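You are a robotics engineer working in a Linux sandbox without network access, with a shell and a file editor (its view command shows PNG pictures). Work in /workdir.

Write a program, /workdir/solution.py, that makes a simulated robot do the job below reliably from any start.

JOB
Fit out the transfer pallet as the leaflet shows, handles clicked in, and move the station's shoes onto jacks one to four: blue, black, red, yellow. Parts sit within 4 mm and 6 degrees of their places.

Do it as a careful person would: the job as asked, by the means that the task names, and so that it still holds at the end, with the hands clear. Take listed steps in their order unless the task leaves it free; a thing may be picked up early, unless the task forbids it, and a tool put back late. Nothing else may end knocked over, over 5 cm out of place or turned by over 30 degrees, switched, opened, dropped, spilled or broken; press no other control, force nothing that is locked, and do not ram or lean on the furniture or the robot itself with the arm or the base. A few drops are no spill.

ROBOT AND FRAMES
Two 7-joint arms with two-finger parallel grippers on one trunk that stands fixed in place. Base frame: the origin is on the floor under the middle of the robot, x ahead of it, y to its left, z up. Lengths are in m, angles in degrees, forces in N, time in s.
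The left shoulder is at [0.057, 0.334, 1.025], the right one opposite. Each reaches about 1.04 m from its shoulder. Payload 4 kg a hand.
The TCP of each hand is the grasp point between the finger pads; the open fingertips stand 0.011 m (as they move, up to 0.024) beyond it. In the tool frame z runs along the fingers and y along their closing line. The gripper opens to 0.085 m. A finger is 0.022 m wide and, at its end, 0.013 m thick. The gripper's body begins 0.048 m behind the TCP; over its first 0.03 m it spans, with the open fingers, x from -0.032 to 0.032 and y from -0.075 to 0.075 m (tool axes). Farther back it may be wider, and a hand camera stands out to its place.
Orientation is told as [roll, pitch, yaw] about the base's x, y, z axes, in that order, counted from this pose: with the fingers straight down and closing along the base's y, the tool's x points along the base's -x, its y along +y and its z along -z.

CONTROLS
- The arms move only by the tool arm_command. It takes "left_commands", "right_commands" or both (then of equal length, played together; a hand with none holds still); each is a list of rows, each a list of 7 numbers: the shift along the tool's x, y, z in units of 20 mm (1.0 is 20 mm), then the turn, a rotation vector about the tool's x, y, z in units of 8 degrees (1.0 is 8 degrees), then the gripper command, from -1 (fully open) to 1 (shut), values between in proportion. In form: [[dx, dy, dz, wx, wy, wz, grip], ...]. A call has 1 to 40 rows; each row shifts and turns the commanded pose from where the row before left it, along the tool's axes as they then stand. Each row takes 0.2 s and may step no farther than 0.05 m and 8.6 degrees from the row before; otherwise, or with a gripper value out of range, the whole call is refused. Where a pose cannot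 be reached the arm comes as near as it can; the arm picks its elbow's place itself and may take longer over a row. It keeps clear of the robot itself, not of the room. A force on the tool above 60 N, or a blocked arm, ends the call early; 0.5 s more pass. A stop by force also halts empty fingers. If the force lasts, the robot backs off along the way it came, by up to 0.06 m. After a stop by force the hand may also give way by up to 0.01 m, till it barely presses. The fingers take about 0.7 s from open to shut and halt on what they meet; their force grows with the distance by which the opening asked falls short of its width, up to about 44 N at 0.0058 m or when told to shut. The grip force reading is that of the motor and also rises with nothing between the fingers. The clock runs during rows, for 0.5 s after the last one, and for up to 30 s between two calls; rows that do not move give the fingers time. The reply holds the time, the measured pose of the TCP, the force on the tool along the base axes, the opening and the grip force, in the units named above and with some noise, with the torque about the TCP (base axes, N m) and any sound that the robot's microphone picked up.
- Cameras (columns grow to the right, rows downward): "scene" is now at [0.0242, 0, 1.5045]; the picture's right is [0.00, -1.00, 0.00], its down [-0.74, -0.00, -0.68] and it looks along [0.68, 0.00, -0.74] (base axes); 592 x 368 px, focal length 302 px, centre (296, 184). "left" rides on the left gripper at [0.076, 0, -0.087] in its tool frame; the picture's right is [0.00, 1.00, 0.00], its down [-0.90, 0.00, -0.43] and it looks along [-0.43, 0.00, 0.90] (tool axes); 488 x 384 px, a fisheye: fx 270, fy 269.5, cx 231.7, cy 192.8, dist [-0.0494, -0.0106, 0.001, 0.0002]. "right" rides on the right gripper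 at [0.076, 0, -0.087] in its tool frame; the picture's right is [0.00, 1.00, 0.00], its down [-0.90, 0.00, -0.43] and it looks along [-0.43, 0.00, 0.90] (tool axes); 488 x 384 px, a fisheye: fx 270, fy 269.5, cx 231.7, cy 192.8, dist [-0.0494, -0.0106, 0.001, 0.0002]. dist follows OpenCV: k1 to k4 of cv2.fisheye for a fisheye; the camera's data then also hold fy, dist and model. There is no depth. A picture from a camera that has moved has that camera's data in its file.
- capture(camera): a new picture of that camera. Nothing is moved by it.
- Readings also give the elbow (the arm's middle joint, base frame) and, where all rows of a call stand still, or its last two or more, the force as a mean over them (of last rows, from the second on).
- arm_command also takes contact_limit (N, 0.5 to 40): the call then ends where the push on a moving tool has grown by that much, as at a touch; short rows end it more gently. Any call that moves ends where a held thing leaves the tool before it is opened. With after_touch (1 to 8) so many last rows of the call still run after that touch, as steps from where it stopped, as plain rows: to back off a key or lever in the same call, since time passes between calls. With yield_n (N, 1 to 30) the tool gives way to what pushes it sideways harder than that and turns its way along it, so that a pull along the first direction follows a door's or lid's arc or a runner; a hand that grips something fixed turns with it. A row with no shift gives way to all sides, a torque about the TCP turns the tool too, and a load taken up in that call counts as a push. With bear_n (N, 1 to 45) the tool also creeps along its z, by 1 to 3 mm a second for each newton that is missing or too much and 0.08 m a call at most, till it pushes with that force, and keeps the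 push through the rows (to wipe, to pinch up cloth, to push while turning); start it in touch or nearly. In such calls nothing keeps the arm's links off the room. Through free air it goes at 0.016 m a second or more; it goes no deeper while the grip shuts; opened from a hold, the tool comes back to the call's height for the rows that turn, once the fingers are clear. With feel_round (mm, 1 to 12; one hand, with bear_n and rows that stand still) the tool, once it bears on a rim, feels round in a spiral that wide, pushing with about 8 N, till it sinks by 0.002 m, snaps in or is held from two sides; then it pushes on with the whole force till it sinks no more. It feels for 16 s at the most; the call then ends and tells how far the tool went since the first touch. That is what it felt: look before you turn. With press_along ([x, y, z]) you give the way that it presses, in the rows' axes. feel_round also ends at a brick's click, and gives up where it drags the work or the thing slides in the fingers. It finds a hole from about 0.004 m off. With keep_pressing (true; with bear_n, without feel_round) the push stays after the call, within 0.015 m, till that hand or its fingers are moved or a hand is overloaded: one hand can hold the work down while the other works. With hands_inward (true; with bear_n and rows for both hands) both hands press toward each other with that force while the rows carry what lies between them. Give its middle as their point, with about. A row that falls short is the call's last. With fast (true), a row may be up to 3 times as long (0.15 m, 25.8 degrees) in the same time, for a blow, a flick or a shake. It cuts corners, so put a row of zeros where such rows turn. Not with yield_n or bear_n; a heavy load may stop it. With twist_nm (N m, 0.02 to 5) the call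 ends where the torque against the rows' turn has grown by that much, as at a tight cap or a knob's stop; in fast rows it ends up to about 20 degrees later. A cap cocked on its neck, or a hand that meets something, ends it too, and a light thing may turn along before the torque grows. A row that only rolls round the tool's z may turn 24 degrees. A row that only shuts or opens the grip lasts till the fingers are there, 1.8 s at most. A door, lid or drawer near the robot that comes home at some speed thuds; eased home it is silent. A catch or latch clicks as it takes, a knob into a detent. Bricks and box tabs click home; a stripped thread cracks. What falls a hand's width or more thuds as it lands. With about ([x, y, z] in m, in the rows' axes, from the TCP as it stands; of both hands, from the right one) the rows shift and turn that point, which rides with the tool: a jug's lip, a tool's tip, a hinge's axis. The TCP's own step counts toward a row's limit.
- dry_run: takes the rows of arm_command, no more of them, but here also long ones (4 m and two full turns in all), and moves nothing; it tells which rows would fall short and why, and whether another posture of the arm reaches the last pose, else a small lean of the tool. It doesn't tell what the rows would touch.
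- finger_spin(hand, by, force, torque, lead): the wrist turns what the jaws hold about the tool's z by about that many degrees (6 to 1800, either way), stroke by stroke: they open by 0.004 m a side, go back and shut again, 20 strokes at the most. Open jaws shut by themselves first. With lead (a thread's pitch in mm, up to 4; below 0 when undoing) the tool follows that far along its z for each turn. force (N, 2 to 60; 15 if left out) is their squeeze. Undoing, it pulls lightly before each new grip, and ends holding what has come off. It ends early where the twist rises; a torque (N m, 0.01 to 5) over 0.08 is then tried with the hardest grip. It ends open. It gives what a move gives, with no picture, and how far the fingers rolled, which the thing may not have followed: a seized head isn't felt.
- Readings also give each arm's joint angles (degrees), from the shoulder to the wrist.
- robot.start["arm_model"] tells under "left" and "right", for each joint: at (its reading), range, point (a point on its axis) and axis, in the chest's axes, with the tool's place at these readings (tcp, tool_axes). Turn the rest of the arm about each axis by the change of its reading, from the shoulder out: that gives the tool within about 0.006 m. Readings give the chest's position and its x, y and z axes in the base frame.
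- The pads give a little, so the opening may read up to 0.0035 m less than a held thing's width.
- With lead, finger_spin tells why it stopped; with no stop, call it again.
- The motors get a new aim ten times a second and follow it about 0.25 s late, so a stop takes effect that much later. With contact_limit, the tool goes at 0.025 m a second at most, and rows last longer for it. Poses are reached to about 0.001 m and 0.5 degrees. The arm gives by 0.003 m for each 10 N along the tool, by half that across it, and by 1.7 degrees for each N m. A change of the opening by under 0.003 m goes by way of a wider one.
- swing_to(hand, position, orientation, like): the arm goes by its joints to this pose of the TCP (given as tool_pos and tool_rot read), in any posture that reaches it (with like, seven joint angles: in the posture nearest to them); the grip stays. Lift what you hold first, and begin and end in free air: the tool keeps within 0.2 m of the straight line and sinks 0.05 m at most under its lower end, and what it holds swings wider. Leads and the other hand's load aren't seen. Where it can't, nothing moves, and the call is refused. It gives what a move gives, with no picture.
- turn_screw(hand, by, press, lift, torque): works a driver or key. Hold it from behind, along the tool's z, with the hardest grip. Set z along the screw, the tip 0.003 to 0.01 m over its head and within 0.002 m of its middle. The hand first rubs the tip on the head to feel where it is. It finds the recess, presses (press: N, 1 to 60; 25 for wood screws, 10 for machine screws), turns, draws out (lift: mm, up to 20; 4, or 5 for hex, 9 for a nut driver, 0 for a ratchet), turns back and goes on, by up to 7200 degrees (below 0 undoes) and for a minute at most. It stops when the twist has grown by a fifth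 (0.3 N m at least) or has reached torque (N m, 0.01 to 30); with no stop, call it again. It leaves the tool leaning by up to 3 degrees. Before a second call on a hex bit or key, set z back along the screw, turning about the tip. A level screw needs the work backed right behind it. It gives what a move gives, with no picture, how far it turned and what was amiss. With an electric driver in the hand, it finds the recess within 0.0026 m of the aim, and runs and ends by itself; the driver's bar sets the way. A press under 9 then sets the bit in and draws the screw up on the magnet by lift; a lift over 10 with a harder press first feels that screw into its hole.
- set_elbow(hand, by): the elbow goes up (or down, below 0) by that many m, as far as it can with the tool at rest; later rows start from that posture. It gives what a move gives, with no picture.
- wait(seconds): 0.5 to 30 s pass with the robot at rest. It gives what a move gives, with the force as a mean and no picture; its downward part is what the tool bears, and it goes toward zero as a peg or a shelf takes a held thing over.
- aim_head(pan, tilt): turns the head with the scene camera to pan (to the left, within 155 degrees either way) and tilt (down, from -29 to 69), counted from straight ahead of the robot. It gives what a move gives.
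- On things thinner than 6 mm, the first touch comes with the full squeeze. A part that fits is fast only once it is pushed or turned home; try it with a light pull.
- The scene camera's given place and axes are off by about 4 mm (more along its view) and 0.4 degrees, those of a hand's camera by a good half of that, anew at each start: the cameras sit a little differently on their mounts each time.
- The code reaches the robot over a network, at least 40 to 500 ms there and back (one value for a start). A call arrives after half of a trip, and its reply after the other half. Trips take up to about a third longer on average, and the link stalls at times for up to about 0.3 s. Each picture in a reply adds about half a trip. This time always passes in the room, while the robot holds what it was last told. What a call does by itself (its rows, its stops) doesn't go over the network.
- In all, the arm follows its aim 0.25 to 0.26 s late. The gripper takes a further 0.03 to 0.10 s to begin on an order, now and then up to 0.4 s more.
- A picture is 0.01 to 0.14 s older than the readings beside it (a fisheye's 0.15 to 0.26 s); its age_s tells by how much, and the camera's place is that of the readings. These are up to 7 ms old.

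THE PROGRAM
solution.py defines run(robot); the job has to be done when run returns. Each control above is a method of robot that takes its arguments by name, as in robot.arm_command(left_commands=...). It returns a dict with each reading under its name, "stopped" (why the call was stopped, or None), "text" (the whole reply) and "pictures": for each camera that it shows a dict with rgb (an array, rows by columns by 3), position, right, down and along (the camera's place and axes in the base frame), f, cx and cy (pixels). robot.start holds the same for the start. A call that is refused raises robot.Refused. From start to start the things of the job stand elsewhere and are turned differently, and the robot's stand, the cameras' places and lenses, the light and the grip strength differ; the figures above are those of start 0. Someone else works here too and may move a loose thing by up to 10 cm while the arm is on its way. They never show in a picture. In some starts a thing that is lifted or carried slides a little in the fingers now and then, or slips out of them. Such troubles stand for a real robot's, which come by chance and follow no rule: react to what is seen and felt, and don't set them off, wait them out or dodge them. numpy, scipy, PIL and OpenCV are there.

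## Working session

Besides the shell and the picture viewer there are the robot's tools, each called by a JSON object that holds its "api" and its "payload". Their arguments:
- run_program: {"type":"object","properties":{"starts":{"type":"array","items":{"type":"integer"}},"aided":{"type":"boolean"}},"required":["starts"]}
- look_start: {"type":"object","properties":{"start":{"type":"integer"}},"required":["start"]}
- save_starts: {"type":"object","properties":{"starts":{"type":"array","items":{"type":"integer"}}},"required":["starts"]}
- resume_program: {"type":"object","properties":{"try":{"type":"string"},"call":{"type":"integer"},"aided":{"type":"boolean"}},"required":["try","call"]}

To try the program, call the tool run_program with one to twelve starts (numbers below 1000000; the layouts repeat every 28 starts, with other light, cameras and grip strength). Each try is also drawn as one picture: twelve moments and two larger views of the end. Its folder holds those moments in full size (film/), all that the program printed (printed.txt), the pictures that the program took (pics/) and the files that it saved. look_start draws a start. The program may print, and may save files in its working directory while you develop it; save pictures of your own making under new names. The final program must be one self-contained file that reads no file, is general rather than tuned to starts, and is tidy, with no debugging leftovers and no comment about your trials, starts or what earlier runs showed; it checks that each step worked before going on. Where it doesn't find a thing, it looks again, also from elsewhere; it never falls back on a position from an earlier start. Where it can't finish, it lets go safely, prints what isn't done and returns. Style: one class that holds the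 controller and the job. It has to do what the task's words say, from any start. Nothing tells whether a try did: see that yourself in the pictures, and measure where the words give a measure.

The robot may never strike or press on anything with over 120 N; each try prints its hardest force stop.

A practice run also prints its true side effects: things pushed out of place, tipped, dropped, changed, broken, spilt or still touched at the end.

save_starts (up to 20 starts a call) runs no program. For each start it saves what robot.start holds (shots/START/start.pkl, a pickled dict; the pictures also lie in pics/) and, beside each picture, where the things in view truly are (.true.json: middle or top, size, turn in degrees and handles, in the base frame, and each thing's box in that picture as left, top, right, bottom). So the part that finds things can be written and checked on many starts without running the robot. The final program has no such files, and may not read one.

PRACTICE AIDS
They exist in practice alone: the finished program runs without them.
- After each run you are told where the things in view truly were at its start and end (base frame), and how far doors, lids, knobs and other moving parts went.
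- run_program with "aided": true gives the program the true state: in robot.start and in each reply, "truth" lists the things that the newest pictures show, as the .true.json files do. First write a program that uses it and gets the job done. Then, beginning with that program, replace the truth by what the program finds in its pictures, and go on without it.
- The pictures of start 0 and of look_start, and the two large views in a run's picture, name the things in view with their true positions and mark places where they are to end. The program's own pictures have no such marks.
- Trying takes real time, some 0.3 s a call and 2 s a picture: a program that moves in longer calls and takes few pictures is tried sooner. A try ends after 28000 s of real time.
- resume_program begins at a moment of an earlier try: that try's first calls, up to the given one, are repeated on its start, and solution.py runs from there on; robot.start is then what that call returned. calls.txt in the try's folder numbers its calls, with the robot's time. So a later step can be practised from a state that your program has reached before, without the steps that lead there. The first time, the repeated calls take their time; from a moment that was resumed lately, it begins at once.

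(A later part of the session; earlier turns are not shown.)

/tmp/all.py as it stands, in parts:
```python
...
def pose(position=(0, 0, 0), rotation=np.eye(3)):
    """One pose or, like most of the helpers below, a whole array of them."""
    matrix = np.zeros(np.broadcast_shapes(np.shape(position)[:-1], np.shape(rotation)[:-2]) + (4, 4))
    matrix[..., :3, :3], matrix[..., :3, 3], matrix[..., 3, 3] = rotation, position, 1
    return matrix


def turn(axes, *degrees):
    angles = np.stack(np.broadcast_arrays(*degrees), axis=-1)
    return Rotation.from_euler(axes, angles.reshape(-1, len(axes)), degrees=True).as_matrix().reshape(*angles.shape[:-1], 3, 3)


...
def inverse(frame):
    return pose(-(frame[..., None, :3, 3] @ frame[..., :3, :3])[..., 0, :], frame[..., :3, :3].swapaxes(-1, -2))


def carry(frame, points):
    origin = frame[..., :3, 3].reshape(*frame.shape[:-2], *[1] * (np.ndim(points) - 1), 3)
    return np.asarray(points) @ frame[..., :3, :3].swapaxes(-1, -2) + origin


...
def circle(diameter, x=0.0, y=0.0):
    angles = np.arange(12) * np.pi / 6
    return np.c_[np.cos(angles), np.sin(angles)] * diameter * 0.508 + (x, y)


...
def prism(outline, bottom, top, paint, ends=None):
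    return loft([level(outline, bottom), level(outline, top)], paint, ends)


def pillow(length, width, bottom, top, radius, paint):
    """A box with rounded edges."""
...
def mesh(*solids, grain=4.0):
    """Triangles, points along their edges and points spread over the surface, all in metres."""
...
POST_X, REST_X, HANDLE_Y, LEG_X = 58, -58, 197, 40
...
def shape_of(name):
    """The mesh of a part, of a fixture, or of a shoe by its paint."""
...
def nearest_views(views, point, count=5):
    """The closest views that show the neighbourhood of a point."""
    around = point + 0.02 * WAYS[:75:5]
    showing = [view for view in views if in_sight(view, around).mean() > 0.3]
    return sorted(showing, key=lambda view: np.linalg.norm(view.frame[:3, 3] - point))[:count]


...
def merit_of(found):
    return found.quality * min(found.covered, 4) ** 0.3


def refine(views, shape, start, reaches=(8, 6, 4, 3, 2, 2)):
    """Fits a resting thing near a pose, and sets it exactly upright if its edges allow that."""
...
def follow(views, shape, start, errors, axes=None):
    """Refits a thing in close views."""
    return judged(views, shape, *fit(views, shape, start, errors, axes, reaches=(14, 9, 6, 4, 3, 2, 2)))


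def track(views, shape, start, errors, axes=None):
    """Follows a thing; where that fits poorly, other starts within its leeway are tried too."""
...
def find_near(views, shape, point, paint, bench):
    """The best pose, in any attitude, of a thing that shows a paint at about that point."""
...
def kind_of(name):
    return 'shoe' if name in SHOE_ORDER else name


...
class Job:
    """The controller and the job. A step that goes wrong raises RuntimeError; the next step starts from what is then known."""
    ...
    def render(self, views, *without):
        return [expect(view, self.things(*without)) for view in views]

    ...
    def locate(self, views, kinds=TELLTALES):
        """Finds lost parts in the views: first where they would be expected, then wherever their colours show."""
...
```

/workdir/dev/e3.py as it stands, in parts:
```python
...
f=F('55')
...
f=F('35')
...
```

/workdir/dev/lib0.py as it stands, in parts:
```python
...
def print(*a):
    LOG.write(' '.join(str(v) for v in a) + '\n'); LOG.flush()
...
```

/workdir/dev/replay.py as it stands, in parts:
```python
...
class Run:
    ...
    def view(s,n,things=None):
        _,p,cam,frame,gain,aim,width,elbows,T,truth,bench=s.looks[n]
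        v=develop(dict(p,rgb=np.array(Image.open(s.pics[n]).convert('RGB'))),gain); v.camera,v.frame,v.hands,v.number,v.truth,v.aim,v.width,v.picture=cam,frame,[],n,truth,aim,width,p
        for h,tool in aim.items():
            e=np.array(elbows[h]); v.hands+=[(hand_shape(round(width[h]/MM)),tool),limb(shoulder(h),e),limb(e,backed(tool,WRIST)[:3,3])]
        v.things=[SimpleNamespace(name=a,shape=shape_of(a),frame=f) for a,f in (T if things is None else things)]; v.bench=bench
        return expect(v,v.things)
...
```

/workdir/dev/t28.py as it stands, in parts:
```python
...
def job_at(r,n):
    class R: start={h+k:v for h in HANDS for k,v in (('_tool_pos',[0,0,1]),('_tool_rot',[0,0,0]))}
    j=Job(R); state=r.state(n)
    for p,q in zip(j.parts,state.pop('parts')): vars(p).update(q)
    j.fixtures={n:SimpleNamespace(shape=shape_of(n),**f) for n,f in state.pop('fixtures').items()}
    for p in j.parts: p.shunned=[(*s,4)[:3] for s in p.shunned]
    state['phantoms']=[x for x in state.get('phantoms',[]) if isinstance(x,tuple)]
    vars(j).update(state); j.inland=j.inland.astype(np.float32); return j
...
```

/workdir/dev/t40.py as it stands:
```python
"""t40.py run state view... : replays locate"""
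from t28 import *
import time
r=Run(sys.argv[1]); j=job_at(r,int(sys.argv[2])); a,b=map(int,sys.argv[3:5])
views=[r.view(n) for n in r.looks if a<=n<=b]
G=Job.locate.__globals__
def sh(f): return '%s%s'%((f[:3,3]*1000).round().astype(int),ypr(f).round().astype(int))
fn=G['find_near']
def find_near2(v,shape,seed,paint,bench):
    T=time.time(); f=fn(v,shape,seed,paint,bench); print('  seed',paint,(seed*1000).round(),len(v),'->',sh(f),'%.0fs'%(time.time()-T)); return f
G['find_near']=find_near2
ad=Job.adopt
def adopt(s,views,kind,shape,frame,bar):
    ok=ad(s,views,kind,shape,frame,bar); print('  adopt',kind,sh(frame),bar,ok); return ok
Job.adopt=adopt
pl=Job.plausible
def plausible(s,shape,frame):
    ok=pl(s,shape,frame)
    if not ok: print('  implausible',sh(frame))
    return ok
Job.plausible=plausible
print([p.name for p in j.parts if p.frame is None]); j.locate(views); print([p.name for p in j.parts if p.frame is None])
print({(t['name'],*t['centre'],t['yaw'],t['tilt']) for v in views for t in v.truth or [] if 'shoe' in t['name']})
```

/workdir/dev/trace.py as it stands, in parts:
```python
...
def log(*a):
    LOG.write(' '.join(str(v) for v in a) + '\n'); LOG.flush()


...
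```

View /workdir/view/a.png

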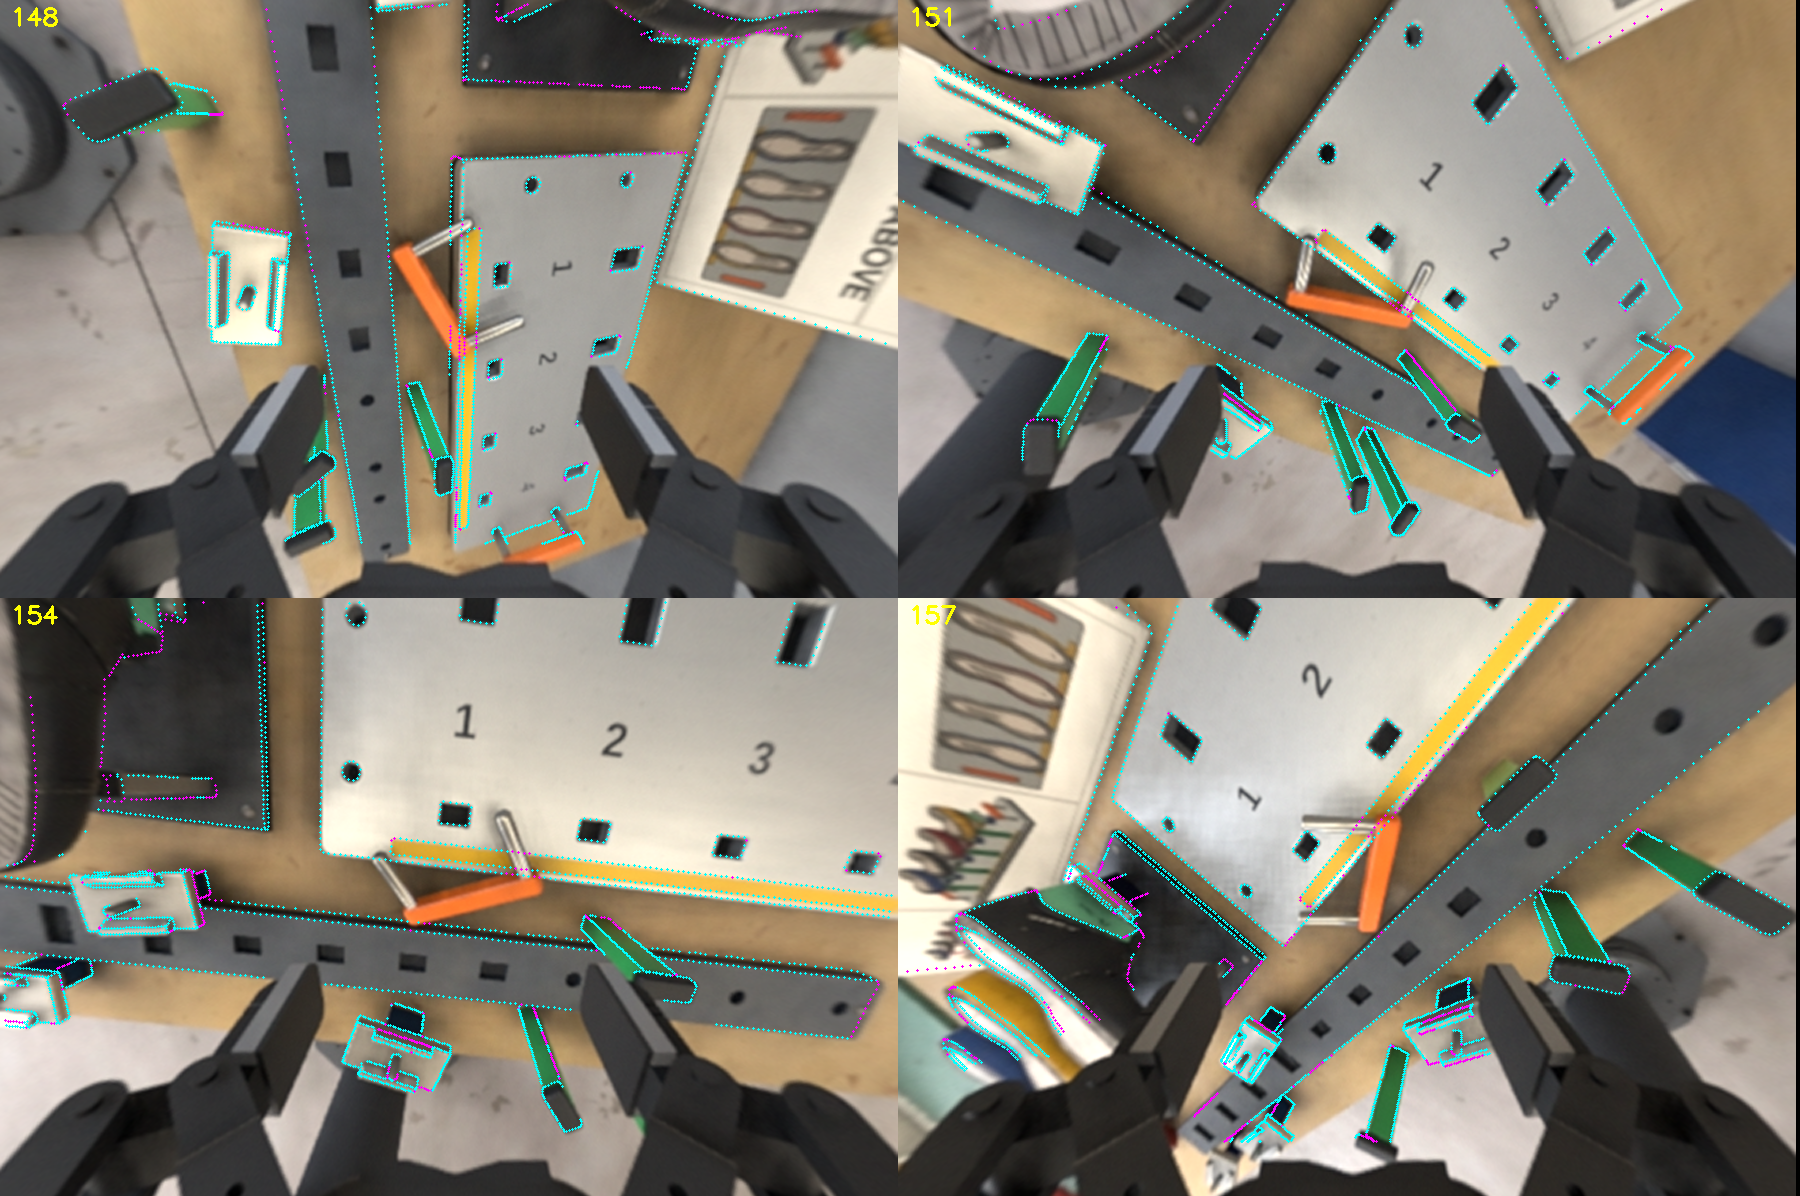

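```bash
cd /workdir/dev; ls ../runs/022_start155/state0[01]*; python3 t40.py 022_start155 144 148 159 2>&1 | cut -c1-150; cat ../src/20_models.py
```

```text
../runs/022_start155/state0054.z
../runs/022_start155/state0070.z
../runs/022_start155/state0080.z
../runs/022_start155/state0094.z
../runs/022_start155/state0095.z
../runs/022_start155/state0110.z
../runs/022_start155/state0138.z
../runs/022_start155/state0144.z
../runs/022_start155/state0159.z
../runs/022_start155/state0187.z
['handle']
  implausible [ 683 -124  722][116  14 -38]
  seed orange [ 640. -110.  746.] 5 -> [ 606 -156  745][-64 -14 -71] 1s
  implausible [ 608 -156  740][-64 -15 -65]
  seed orange [ 540. -100.  878.] 1 -> [ 572 -144  833][-92 -46  19] 0s
  seed orange [ 990. -160.  746.] 1 -> [1017 -108  779][ 160  -24 -105] 0s
  seed orange [1000.   40.  746.] 1 -> [934  17 749][98  5 87] 0s
  seed orange [1020. -170.  746.] 1 -> [1029  -92  770][163 -27 -84] 0s
  seed orange [1000.   -0.  746.] 1 -> [990 -62 754][180 -14  85] 0s
  seed orange [590. 350. 782.] 1 -> [591 295 777][ 30  46 -68] 0s
  adopt handle [591 294 778][ 29  47 -69] 0.52 False
['handle']
{('small lasted shoe', 0.759, 0.055, 0.828, 180.0, 0), ('small lasted shoe', 0.759, 0.143, 0.828, 180.0, 0), ('small lasted shoe', 0.759, 0.231, 0.828

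# ---------------------------------------------------------------- the things

BENCH_HEIGHT = 0.74                     # m; nominal, until it has been measured
BAYS = (132, 44, -44, -132)             # y of jacks one to four on the pallet and on the station
POST_X, REST_X, HANDLE_Y, LEG_X = 58, -58, 197, 40
PALLET_HEIGHT, RACK_HEIGHT, STATION_HEIGHT = 24, 18, 6
SOCKET_DEPTH, STATION_SINK, PLATE_TOP = 14, 10.5, 49
SHOE_ORDER = ('blue', 'black', 'red', 'yellow')

# A lasted shoe, sole up, from toe to heel, with its origin at the thimble's mouth. For each section: x, then
# (y, z) of the insole's edge, the feather edge, the widest place, the flank, the collar and the top's edge on
# one side, and y of the same six on the other side.
SHOE_SECTIONS = np.array([
@@SHOE@@])


def shoe_solids(colour):
    rings = []
    for x, *rest in SHOE_SECTIONS:
        outer, heights, inner = rest[:12:2], rest[1:12:2], rest[12:]
        ring = list(zip(inner[::-1], heights[::-1])) + list(zip(outer, heights))
        rings.append([(x, y, z) for y, z in ring])
    crown = ['mint' if x > -47 else colour for x in SHOE_SECTIONS[:-1, 0]]
    sole = ['white' if -140 < x < 20 else 'grey' for x in SHOE_SECTIONS[:-1, 0]]
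    paint = [[top, colour, colour, colour, 'grey', middle, 'grey', colour, colour, colour, top, top]
             for top, middle in zip(crown, sole)]
    thimble = [(corners[::-1], black) for corners, black in mark(circle(7.5), -0.1, 'black')]
    return [loft(rings, paint), thimble]


def post_solids(x=0.0, y=0.0, z=0.0):
    """A jack post; the origin of each small part is the middle of its foot."""
    solids = [prism(rectangle(27.5, 17.5, x, y), z, z + 41, 'navy'), prism(rectangle(67.4, 35.2, x, y), z + 41, z + 48.6, 'mirror', 'steel'),
              loft([level(circle(across, x, y), z + up) for across, up in ((6.5, 48.6), (6.5, 65.3), (3.2, 67.3))], 'mirror')]
    for side in (-1, 1):
        solids.append(loft([level(rectangle(41, 7.6, x, y + side * 13.7), z + 48.65),
                            level(rectangle(41, 3.8, x, y + side * 15.6), z + 55)], 'mirror', 'steel'))
    return solids


def rest_solids():
    return [prism(rectangle(11.3, 17.5), 0, 89, 'green'), pillow(12, 30, 89, 97, 2.3, 'slate')]


def handle_solids():
    return [pillow(96, 14, 46, 61, 3.5, 'orange')] + [prism(circle(10, x), 0, 46, 'slate') for x in (-LEG_X, LEG_X)]


def pallet_solids():
    """Its origin is the middle of its top."""
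    holes = [rectangle(29, 20, POST_X, y) for y in BAYS] + [rectangle(13, 19, REST_X, y) for y in BAYS]
    holes += [circle(11, x, y) for x in (-LEG_X, LEG_X) for y in (-HANDLE_Y, HANDLE_Y)]
    slab = prism(rectangle(183.6, 430), -PALLET_HEIGHT, 0, 'paper', 'steel')
    return [slab, mark(rectangle(10.4, 340, -82.5), 0.05, 'yellow'), *(mark(hole, 0.05, 'slate') for hole in holes)]


def station_solids():
    """Its origin is on its plate, between the jacks and the toe rests."""
    solids = [prism(rectangle(178, 343, 7.5), -STATION_HEIGHT, 0, 'slate')]
    for y in BAYS:
        solids += post_solids(POST_X, y, -STATION_SINK)
        solids += [prism(rectangle(11.3, 17.5, REST_X, y), 0, 89 - STATION_SINK, 'mirror'),
                   prism(rectangle(11, 29, REST_X, y), 89 - STATION_SINK, 96.5 - STATION_SINK, 'slate')]
    return solids


def rack_solids():
    """Its origin is the middle of its top."""
    return [prism(rectangle(50, 783), -RACK_HEIGHT, 0, 'slate')]


def leaflet_solids():
    """A tent card; its origin is the middle of its front foot."""
    return [loft([[(-6, y, 0), (148, y, 262), (250, y, 0)] for y in (-211, 211)], 'paper')]


@lru_cache(maxsize=None)
def shape_of(name):
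    """The mesh of a part, of a fixture, or of a shoe by its paint."""
    if name in PAINTS:
        return mesh(*shoe_solids(name), grain=4.0)
    solids, grain = {'handle': (handle_solids, 3), 'post': (post_solids, 3), 'rest': (rest_solids, 3), 'pallet': (pallet_solids, 6),
                     'station': (station_solids, 5), 'rack': (rack_solids, 7), 'leaflet': (leaflet_solids, 11)}[name]
    return mesh(*solids(), grain=grain)


# ---------------------------------------------------------------- the hands

CAMERA = pose((0.076, 0.0, -0.087), turn('YZ', -25.5, 90))
WIDEST = 0.085


def fingertip(width):
    """How far the fingertips stand beyond the TCP at an opening."""
    return (np.sqrt(57.1 ** 2 - (width / MM / 2 - 5) ** 2) - 32) * MM


@lru_cache(maxsize=None)
def hand_blocks(opening):
    """The hand at an opening (whole mm) as boxes in the tool frame: their frames and half sizes, pads first."""
    half, tip = opening / 2, fingertip(opening * MM) / MM
    joint = np.array([half + 7.8, tip - 44.7])
    knuckle, root, drive = joint + (17.9, -6.3), np.array([12.7, -76.7]), np.array([30.6, -83.2])
    swing = np.arctan2(37.6, 43.0) - np.arctan2(*(joint - root))
    elbow = drive + turn('z', np.degrees(swing))[:2, :2] @ (31.5, -3.8)
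    bars = [((half + 3.5, tip - 34), (half + 3.5, tip - 3.5), 3.5, 11), ((half + 8.5, tip - 8), (half + 15, tip - 38), 4.5, 7.5),
            (joint, knuckle, 6, 8), (root, joint, 6.5, 19.5), (elbow, elbow + (6, 47), 7, 14), (drive, elbow, 7, 9)]
    blocks = []
    for (start, end, thick, wide), side in product(bars, (1, -1)):
        start, end = np.multiply(start, (side, 1)), np.multiply(end, (side, 1))
        lean = -np.degrees(np.arctan2(*(end - start)))
        blocks.append((pose(np.r_[0, (start + end) / 2] * MM, turn('x', lean)),
                       (wide, thick, np.linalg.norm(end - start) / 2 + thick)))
    blocks += [(pose((0, 0, -0.075)), (30, 36, 16)), (pose((0, 0, -0.118)), (39, 41, 27)),
               (pose((0, 0, -0.240)), (47, 47, 95)), (pose((0.056, 0, -0.152)), (19, 48, 17)),
               (CAMERA @ pose((0, 0, -0.017)), (20, 20, 16)), (pose((0.052, 0, -0.116)), (22, 14, 12))]
    return np.array([frame for frame, _ in blocks]), np.array([size for _, size in blocks]) * MM


def boxes(frames, halves, paint):
    """The triangles of some boxes, and points spread over their faces."""
    cube = np.array([corners for corners, _ in prism(rectangle(2, 2), -1, 1, paint)])
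    corners, skin = [], []
    for frame, half in zip(frames, halves):
        lattice = np.array(list(product(*(np.linspace(-1, 1, 2 + int(size / 0.009)) for size in half))))
        corners += [carry(frame, cube * half)]
        skin += [carry(frame, lattice[np.abs(lattice).max(axis=1) == 1] * half)]
    corners = np.concatenate(corners)
    return SimpleNamespace(corners=corners, paints=np.full(len(corners), PAINTS.index(paint)), skin=np.concatenate(skin))


@lru_cache(maxsize=None)
def hand_shape(opening):
    return boxes(*hand_blocks(opening), 'black')


def limb(start, end):
    """A link of an arm as a shape and its pose."""
    along = unit(end - start)
    across = unit(np.cross(along, (1, 2, 3)))
    return (boxes([pose()], [(0.055, 0.055, np.linalg.norm(end - start) / 2 + 0.05)], 'paper'),
            pose((start + end) / 2, np.c_[across, np.cross(along, across), along]))
```

```bash
cd /workdir/dev; cat t28.py common.py; cat ../src/10_geometry.py | sed -n 95,203p; grep -h "search \(handle\|post\|rest\)" ../runs/02[12]*/log.txt | wc -l
```

```text
import sys; sys.path.insert(0,'dev')
from replay import *
def job_at(r,n):
    class R: start={h+k:v for h in HANDS for k,v in (('_tool_pos',[0,0,1]),('_tool_rot',[0,0,0]))}
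    j=Job(R); state=r.state(n)
    for p,q in zip(j.parts,state.pop('parts')): vars(p).update(q)
    j.fixtures={n:SimpleNamespace(shape=shape_of(n),**f) for n,f in state.pop('fixtures').items()}
    for p in j.parts: p.shunned=[(*s,4)[:3] for s in p.shunned]
    state['phantoms']=[x for x in state.get('phantoms',[]) if isinstance(x,tuple)]
    vars(j).update(state); j.inland=j.inland.astype(np.float32); return j
if __name__=='__main__':
    j=job_at(Run('013'),565)
    for p in j.parts: print(p.name,(p.frame[:3,3]*1000).round(),ypr(p.frame).round())
import sys,glob,pickle,os,json,time
def text(f):
    s=open(f).read()
    if '@@SHOE@@' in s: s=s.replace('@@SHOE@@',open('/workdir/dev/shoe_table.txt').read().rstrip())
    return s
def srcs(*names):
    g=sys._getframe(1).f_globals
    src='\n'.join(text(f) for f in sorted(glob.glob('/workdir/src/*.py')) if not names or any(n in f for n in names))
    open('/tmp/all.py','w').write(src); exec(compile(src,'/tmp/all.py','exec'),g)
    exec(compile(open('/workdir/dev/draw.py').read(),'draw.py','exec'),g)
def load(f): return pickle.load(open(f,'rb'))

def loft(rings, paint, ends=None):
    """Closed solid through rings of points; paint is one colour or one for each patch between the rings."""
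    rings = np.asarray(rings, float)
    count, around = rings.shape[:2]
    paint = np.broadcast_to(paint, (count - 1, around))
    faces = []
    for i, k in product(range(count - 1), range(around)):
        a, b, c, d = rings[i, k], rings[i, (k + 1) % around], rings[i + 1, (k + 1) % around], rings[i + 1, k]
        faces += [((a, b, c), paint[i, k]), ((a, c, d), paint[i, k])]
    for k in range(around):
        faces.append(((rings[0].mean(0), rings[0, (k + 1) % around], rings[0, k]), ends or paint[0, k]))
        faces.append(((rings[-1].mean(0), rings[-1, k], rings[-1, (k + 1) % around]), ends or paint[-1, k]))
    outward = sum(np.linalg.det(corners) for corners, _ in faces) > 0
    return [(corners if outward else corners[::-1], colour) for corners, colour in faces]


def rectangle(length, width, x=0.0, y=0.0):
    return np.array([(-1, -1), (1, -1), (1, 1), (-1, 1)]) * (length / 2, width / 2) + (x, y)


def circle(diameter, x=0.0, y=0.0):
    angles = np.arange(12) * np.pi / 6
    return np.c_[np.cos(angles), np.sin(angles)] * diameter * 0.508 + (x, y)


def level(outline, z):
    return np.c_[outline, np.full(len(outline), z)]


def prism(outline, bottom, top, paint, ends=None):
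    return loft([level(outline, bottom), level(outline, top)], paint, ends)


def pillow(length, width, bottom, top, radius, paint):
    """A box with rounded edges."""
    core = np.repeat(rectangle(length - 2 * radius, width - 2 * radius), 3, axis=0)
    outward = turn('z', np.add.outer((180, 270, 0, 90), (0, 45, 90)).ravel())[:, :2, 0] * np.tile((1, 1.04, 1), 4)[:, None]
    profile = [(0.0, 0.0), (0.735, 0.265), (1.0, 1.0)]
    return loft([level(core + out * radius * outward, bottom + up * radius) for out, up in profile]
                + [level(core + out * radius * outward, top - up * radius) for out, up in profile[::-1]], paint)


def mark(outline, z, paint):
    """A flat patch that faces up."""
    ring = level(outline, z)
    return [((ring.mean(0), ring[k - 1], ring[k]), paint) for k in range(len(ring))]


def mesh(*solids, grain=4.0):
    """Triangles, points along their edges and points spread over the surface, all in metres."""
    faces = [face for solid in solids for face in solid]
    corners = np.array([face[0] for face in faces])
    normals = np.cross(corners[:, 1] - corners[:, 0], corners[:, 2] - corners[:, 0])
    areas = np.linalg.norm(normals, axis=1) / 2
    real = areas > 1e-3
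    corners, normals, areas = corners[real], unit(normals[real]), areas[real]
    paints = np.array([PAINTS.index(face[1]) for face in faces])[real]
    shared = {}
    for face, k in product(range(len(corners)), range(3)):
        ends = sorted(tuple(end) for end in corners[face, [k - 1, k]].round(3))
        shared.setdefault(tuple(ends), []).append(face)
    points, tangents, sides, sharp = [], [], [], []
    for (a, b), pair in shared.items():
        first, second = pair[0], pair[-1]
        facing = normals[first] @ normals[second]
        marked = first == second or paints[first] != paints[second] or facing < 0.6
        if marked or facing < 0.99999:
            step = np.subtract(b, a)
            count = max(1, round(np.linalg.norm(step) / (0.6 * grain)))
            points += [a + step * (i + 0.5) / count for i in range(count)]
            tangents += [unit(step)] * count
            sides += [(first, second)] * count
            sharp += [marked] * count
    chance = np.random.default_rng(0)
    owner = np.searchsorted(np.cumsum(areas), np.arange(0.5, areas.sum() / grain ** 2) * grain ** 2)
    skin = np.einsum('nk,nkd->nd', chance.dirichlet((1, 1, 1), len(owner)), corners[owner])
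    vertices = np.unique(corners.reshape(-1, 3).round(3), axis=0)
    inside = cKDTree(np.array(points)[sharp]).query(skin)[0] > 0.5 * grain
    groups = [np.flatnonzero(inside & (paints[owner] == paint)) for paint in np.unique(paints[owner[inside]])]
    probes = np.concatenate([group[thinned(skin[group], max(10, 220 * len(group) // inside.sum()))] for group in groups])
    shown = [np.maximum(normals[owner[probes]] @ way, 0) * ~hidden(way, skin[probes] * MM, corners * MM) for way in WAYS]
    return SimpleNamespace(
        corners=corners * MM, normals=normals, paints=paints, vertices=vertices * MM,
        middle=(vertices.min(0) + vertices.max(0)) / 2 * MM, radius=np.linalg.norm(np.ptp(vertices, axis=0)) / 2 * MM,
        edge=np.array(points) * MM, warp=np.zeros((len(points), 3)), tangents=np.array(tangents), sides=np.array(sides), sharp=np.array(sharp),
        grain=grain, skin=np.r_[skin, vertices] * MM, skin_normals=np.r_[normals[owner], 0 * vertices],
        probes=(skin[probes] * MM).astype(np.float32), probe_paints=paints[owner[probes]],
        shown=np.array(shown, np.float32) / np.sum(shown, axis=1).mean())


def thinned(points, count):
    """Indices of so many points that lie far from one another."""
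    chosen, distance = [0], np.full(len(points), np.inf)
    for _ in range(min(count, len(points)) - 1):
        distance = np.minimum(distance, np.linalg.norm(points - points[chosen[-1]], axis=1))
        chosen.append(distance.argmax())
    return np.array(chosen)


def hidden(eye, points, corners, slack=0.0012):
    """Which points lie behind a triangle as seen from the eye."""
    a, b, c = (corners - eye).transpose(1, 0, 2)
    volume = np.einsum('ij,ij->i', a, np.cross(b, c))
    a, b, c, volume = (value[volume < 0] for value in (a, b, c, volume))
    rays = points - eye
    rays = rays - slack * unit(rays)
    u, v, w = (rays @ (np.cross(p, q) / volume[:, None]).T for p, q in ((b, c), (c, a), (a, b)))
    return ((u > 0) & (v > 0) & (w > 0) & (u + v + w > 1)).any(axis=1)
34
```

```bash
cd /workdir/dev; cat > t57.py <<'E'
"""t57.py k K [kinds] : replays locate for searches of small parts"""
from t28 import *
import re
k,K=map(int,sys.argv[1:3]); kinds=sys.argv[3].split(',') if len(sys.argv)>3 else ['handle','post','rest']
cases=[]
for d in sorted(glob.glob('/workdir/runs/02[1-9]*')+glob.glob('/workdir/runs/03*')):
    if not os.path.exists(d+'/pics') or not os.path.exists(d+'/log.txt'): continue
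    L=open(d+'/log.txt').read()
    for m in re.finditer(r'#(\d+) t\d+ search (\w+)\n(?:.*\n)*?#(\d+) search ->',L):
        if kind_of(m[2]) in kinds: cases.append((d,int(m[1]),int(m[3]),kind_of(m[2])))
for d,a,b,kind in cases[k::K]:
    r=Run(d); j=job_at(r,a); views=[r.view(n) for n in r.looks if a<n<=b]
    T={tuple(t['centre']):t for v in views for t in v.truth or [] if kind in t['name']}.values()
    known=[carry(p.frame,p.shape.middle) for p in j.parts if p.kind==kind and p.frame is not None]
    T=[t for t in T if t['centre'][2]>0.7 and all(np.linalg.norm(c-t['centre'])>0.012 for c in known)]
    if not T: continue
    lost=j.lost(kind); t0=time.time(); j.locate(views,[kind]); out=[]
    for p in lost:
        if p.frame is None: out.append('MISSED'); continue
        c=carry(p.frame,p.shape.middle); t=min(T,key=lambda t:np.linalg.norm(c-t['centre'])); e=np.linalg.norm(c-t['centre'])*1000; tilt=np.degrees(np.arccos(p.frame[2,2].clip(-1,1)))
        out.append('%s %.1f/%.0f'%('ok' if e<4 and abs(tilt-t['tilt'])<7 else 'FALSE',e,tilt-t['tilt']))
    print(d[-12:].replace('_start','/'),a,kind,len(views),[(*np.round(np.multiply(t['centre'],1000)).astype(int).tolist(),t['tilt']) for t in T][:2],out,'%.0fs'%(time.time()-t0),flush=True)
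E
export OMP_NUM_THREADS=1 OPENBLAS_NUM_THREADS=1; (python3 t57.py 0 2 > /tmp/a0 2>&1 & python3 t57.py 1 2 > /tmp/a1 2>&1; wait); sort /tmp/a0 /tmp/a1
```

```text
022/155 110 handle 9 [(707, -89, 771, 90)] ['FALSE 7.1/-20'] 2s
022/155 144 handle 5 [(667, -118, 770, 113)] ['MISSED'] 5s
022/155 159 handle 9 [(667, -118, 770, 113)] ['MISSED'] 7s
022/155 187 handle 5 [(667, -118, 770, 113)] ['MISSED'] 6s
022/155 202 handle 9 [(667, -118, 770, 113)] ['MISSED'] 7s
022/155 273 post 5 [(517, 197, 756, 77)] ['ok 0.7/-1'] 4s
022/155 327 post 5 [(618, 70, 765, 57)] ['ok 0.3/-2'] 5s
022/155 355 handle 5 [(667, -118, 770, 113)] ['MISSED'] 11s
022/155 370 handle 9 [(667, -118, 770, 113)] ['MISSED'] 13s
022/155 400 handle 5 [(667, -118, 770, 113)] ['MISSED'] 9s
022/155 414 handle 9 [(667, -118, 770, 113)] ['MISSED'] 16s
022/155 457 post 5 [(644, -423, 767, 64)] ['ok 0.7/-1'] 6s
022/155 781 handle 5 [(666, -118, 770, 113)] ['FALSE 11.2/-25'] 6s
022/155 797 handle 9 [(666, -118, 770, 113)] ['MISSED'] 9s
022/155 826 handle 5 [(666, -118, 770, 113)] ['FALSE 12.8/-35'] 1s
022/155 841 handle 9 [(666, -118, 770, 113)] ['MISSED'] 8s
022/155 928 handle 5 [(649, -188, 760, 116)] ['FALSE 8.7/-20'] 5s
022/155 95 handle 5 [(707, -89, 771, 90)] ['MISSED'] 6s
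022/158 230 post 5 [(740, 453, 767, 63)] ['ok 0.8/-1'] 11s
022/158 285 post 5 [(852, -24, 768, 134)] ['ok 0.3/1'] 2s
022/158 307 post 5 [(846, -9, 768, 142)] ['ok 1.9/1'] 0s
022/158 328 post 5 [(892, -2, 768, 142)] ['ok 1.7/0'] 0s
022/163 127 handle 5 [(629, -195, 761, 90)] ['FALSE 45.4/-16'] 4s
022/163 148 handle 5 [(637, -193, 760, 85)] ['FALSE 43.8/-16'] 1s
022/163 169 handle 5 [(637, -193, 760, 85)] ['FALSE 43.4/-20'] 1s
022/163 190 handle 5 [(637, -193, 760, 85)] ['FALSE 44.0/-14'] 1s
022/163 211 handle 5 [(637, -193, 760, 86)] ['FALSE 45.3/-2'] 1s
022/163 238 handle 5 [(638, -193, 755, 70)] ['MISSED'] 4s
022/163 253 handle 9 [(638, -193, 755, 70)] ['ok 0.5/-1'] 3s
022/163 431 post 5 [(759, -417, 780, 77)] ['MISSED'] 31s
022/164 114 handle 5 [(762, 29, 766, 72)] ['ok 1.2/3'] 2s
022/164 226 post 5 [(567, 457, 774, 0)] ['ok 0.7/0'] 3s
022/166 74 handle 5 [(600, -484, 784, 0)] ['ok 0.9/0'] 0s
```

```bash
cd /workdir/dev; cat > t58.py <<'E'
from t28 import *
G=Job.locate.__globals__
for paint in ('slate','mirror','grey'):
  G['handle_solids']=lambda: [pillow(96, 14, 46, 61, 3.5, 'orange')] + [prism(circle(10, x), 0, 46, paint) for x in (-LEG_X, LEG_X)]
  shape_of.cache_clear()
  for run,a,b,c in (('022_start155',144,159,(667,-118,770)),('022_start155',95,110,(707,-89,771)),('022_start163',127,142,(629,-195,761)),('022_start164',114,130,(762,29,766)),('022_start166',74,90,(600,-484,784))):
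    r=Run(run); j=job_at(r,a); views=j.render([r.view(n) for n in r.looks if a<n<=b]); s=shape_of('handle'); c=np.array(c)/1000
    close=nearest_views(views,c); f=find_near(close,s,c,'orange',j.bench); bar=pose((0,0,0.0535))
    res=[refine(close,s,f@bar@pose(rotation=turn('x',k))@inverse(bar)) for k in range(0,360,30)]
    res.sort(key=merit_of,reverse=True)
    good=[x for x in res if np.linalg.norm(carry(x.frame,s.middle)-c)<0.004]; bad=[x for x in res if np.linalg.norm(carry(x.frame,s.middle)-c)>0.008]
    print(paint,run[-3:],a,' | '.join(' '.join('q%.2f l%.2f a%.2f c%.1f M%.2f'%(x.quality,x.like,x.agreeing,x.covered,merit_of(x)) for x in g[:1]) for g in (good,bad)),len(good))
E
python3 t58.py
```

```text
slate 155 144 q0.53 l0.69 a0.54 c5.9 M0.80 | q0.72 l0.86 a0.70 c4.8 M1.08 1
slate 155 95 q0.56 l0.72 a0.63 c6.1 M0.85 | q0.81 l0.92 a0.80 c4.2 M1.23 2
slate 163 127 q0.64 l0.80 a0.57 c5.8 M0.97 | q0.81 l0.98 a0.70 c3.6 M1.19 1
slate 164 114 q0.79 l0.90 a0.80 c6.0 M1.20 | q0.90 l0.94 a0.92 c4.4 M1.36 2
slate 166 74 q0.81 l0.91 a0.83 c4.8 M1.22 | q0.65 l0.90 a0.54 c4.8 M0.98 1
mirror 155 144 q0.72 l0.98 a0.65 c5.9 M1.10 | q0.76 l0.93 a0.73 c4.8 M1.16 1
mirror 155 95 q0.72 l0.99 a0.68 c6.2 M1.09 | q0.84 l0.95 a0.82 c4.2 M1.27 1
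mirror 163 127  | q0.63 l0.89 a0.47 c3.7 M0.94 0
mirror 164 114 q0.80 l0.95 a0.78 c5.9 M1.22 | q0.92 l0.99 a0.92 c4.2 M1.40 1
mirror 166 74 q0.84 l0.96 a0.85 c4.5 M1.27 | q0.68 l0.96 a0.56 c5.1 M1.02 1
grey 155 144 q0.73 l0.97 a0.67 c5.9 M1.10 | q0.74 l0.90 a0.72 c4.8 M1.12 1
grey 155 95 q0.73 l0.97 a0.71 c6.1 M1.11 | q0.81 l0.92 a0.80 c4.2 M1.23 1
grey 163 127 q0.74 l0.95 a0.62 c5.8 M1.12 | q0.82 l0.98 a0.72 c3.6 M1.21 1
grey 164 114 q0.73 l0.83 a0.76 c6.1 M1.11 | q0.92 l0.98 a0.92 c4.2 M1.39 2
grey 166 74 q0.76 l0.84 a0.81 c4.8 M1.16 | q0.64 l0.91 a0.55 c5.1 M0.98 1
```

```bash
cd /workdir/dev; cat > t59.py <<'E'
from t28 import *
G=Job.locate.__globals__
cases=[]
for d in sorted(glob.glob('/workdir/runs/02[12]*')):
    r=Run(d)
    for n,t in r.tracks.items():
        if t[1]=='handle' and t[4] is None and n in r.looks and r.looks[n][9]: cases.append((r,n))
print(len(cases))
res={}
for r,n in cases:
    v,_,start,errors,axes,result=r.track(n)
    T=[t for t in v.truth if 'handle' in t['name']]
    if not T: continue
    for paint in ('slate','mirror','grey'):
        if paint not in res: res[paint]=(mesh(pillow(96, 14, 46, 61, 3.5, 'orange'),*[prism(circle(10, x), 0, 46, paint) for x in (-LEG_X, LEG_X)],grain=3),[])
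        s,out=res[paint]; seen=follow([v],s,start,errors,axes); c=carry(seen.frame,s.middle); t=min(T,key=lambda t:np.linalg.norm(c-t['centre']))
        out.append((t['tilt'],np.linalg.norm(c-t['centre'])*1000,np.degrees(np.arccos(seen.frame[2,2].clip(-1,1)))-t['tilt'],seen.match,seen.agreeing))
for p,(s,o) in res.items():
    o=np.array(o); good=np.array(res['slate'][1])[:,1]<6
    for lab,m in (('up',(o[:,0]<3)&good),('lying',(o[:,0]>=3)&good)): print(p,lab,m.sum(),'err %.2f max %.1f tilt %.1f match %.2f min %.2f agree %.2f'%(o[m,1].mean(),o[m,1].max(),np.abs(o[m,2]).mean(),o[m,3].mean(),o[m,3].min(),o[m,4].mean()))
E
python3 t59.py
```

```text
Traceback (most recent call last):
  File "/workdir/dev/t59.py", line 5, in <module>
    r=Run(d)
  File "/workdir/dev/replay.py", line 17, in __init__
    s.d=d if os.path.exists(d) else sorted(glob.glob('/workdir/runs/%s*'%d))[0]; L=loadall(s.d+'/looks.pkl'); s.looks={l[0]:l for l in L}
                                                                                   ~~~~~~~^^^^^^^^^^^^^^^^^^
  File "/workdir/dev/replay.py", line 7, in loadall
    with open(f,'rb') as h:
         ~~~~^^^^^^^^
FileNotFoundError: [Errno 2] No such file or directory: '/workdir/runs/021_start153/looks.pkl'
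```

```bash
cd /workdir/dev; sed -i 's/02\[12\]\*/022*/' t59.py; python3 t59.py
```

```text
78
slate up 47 err 1.62 max 5.0 tilt 0.4 match 0.87 min 0.58 agree 0.85
slate lying 19 err 1.88 max 3.4 tilt 1.0 match 0.82 min 0.73 agree 0.79
mirror up 47 err 1.62 max 5.2 tilt 0.4 match 0.89 min 0.61 agree 0.86
mirror lying 19 err 1.82 max 3.4 tilt 1.1 match 0.86 min 0.78 agree 0.78
grey up 47 err 1.61 max 4.9 tilt 0.4 match 0.83 min 0.43 agree 0.83
grey lying 19 err 1.77 max 3.4 tilt 1.2 match 0.83 min 0.63 agree 0.77
```

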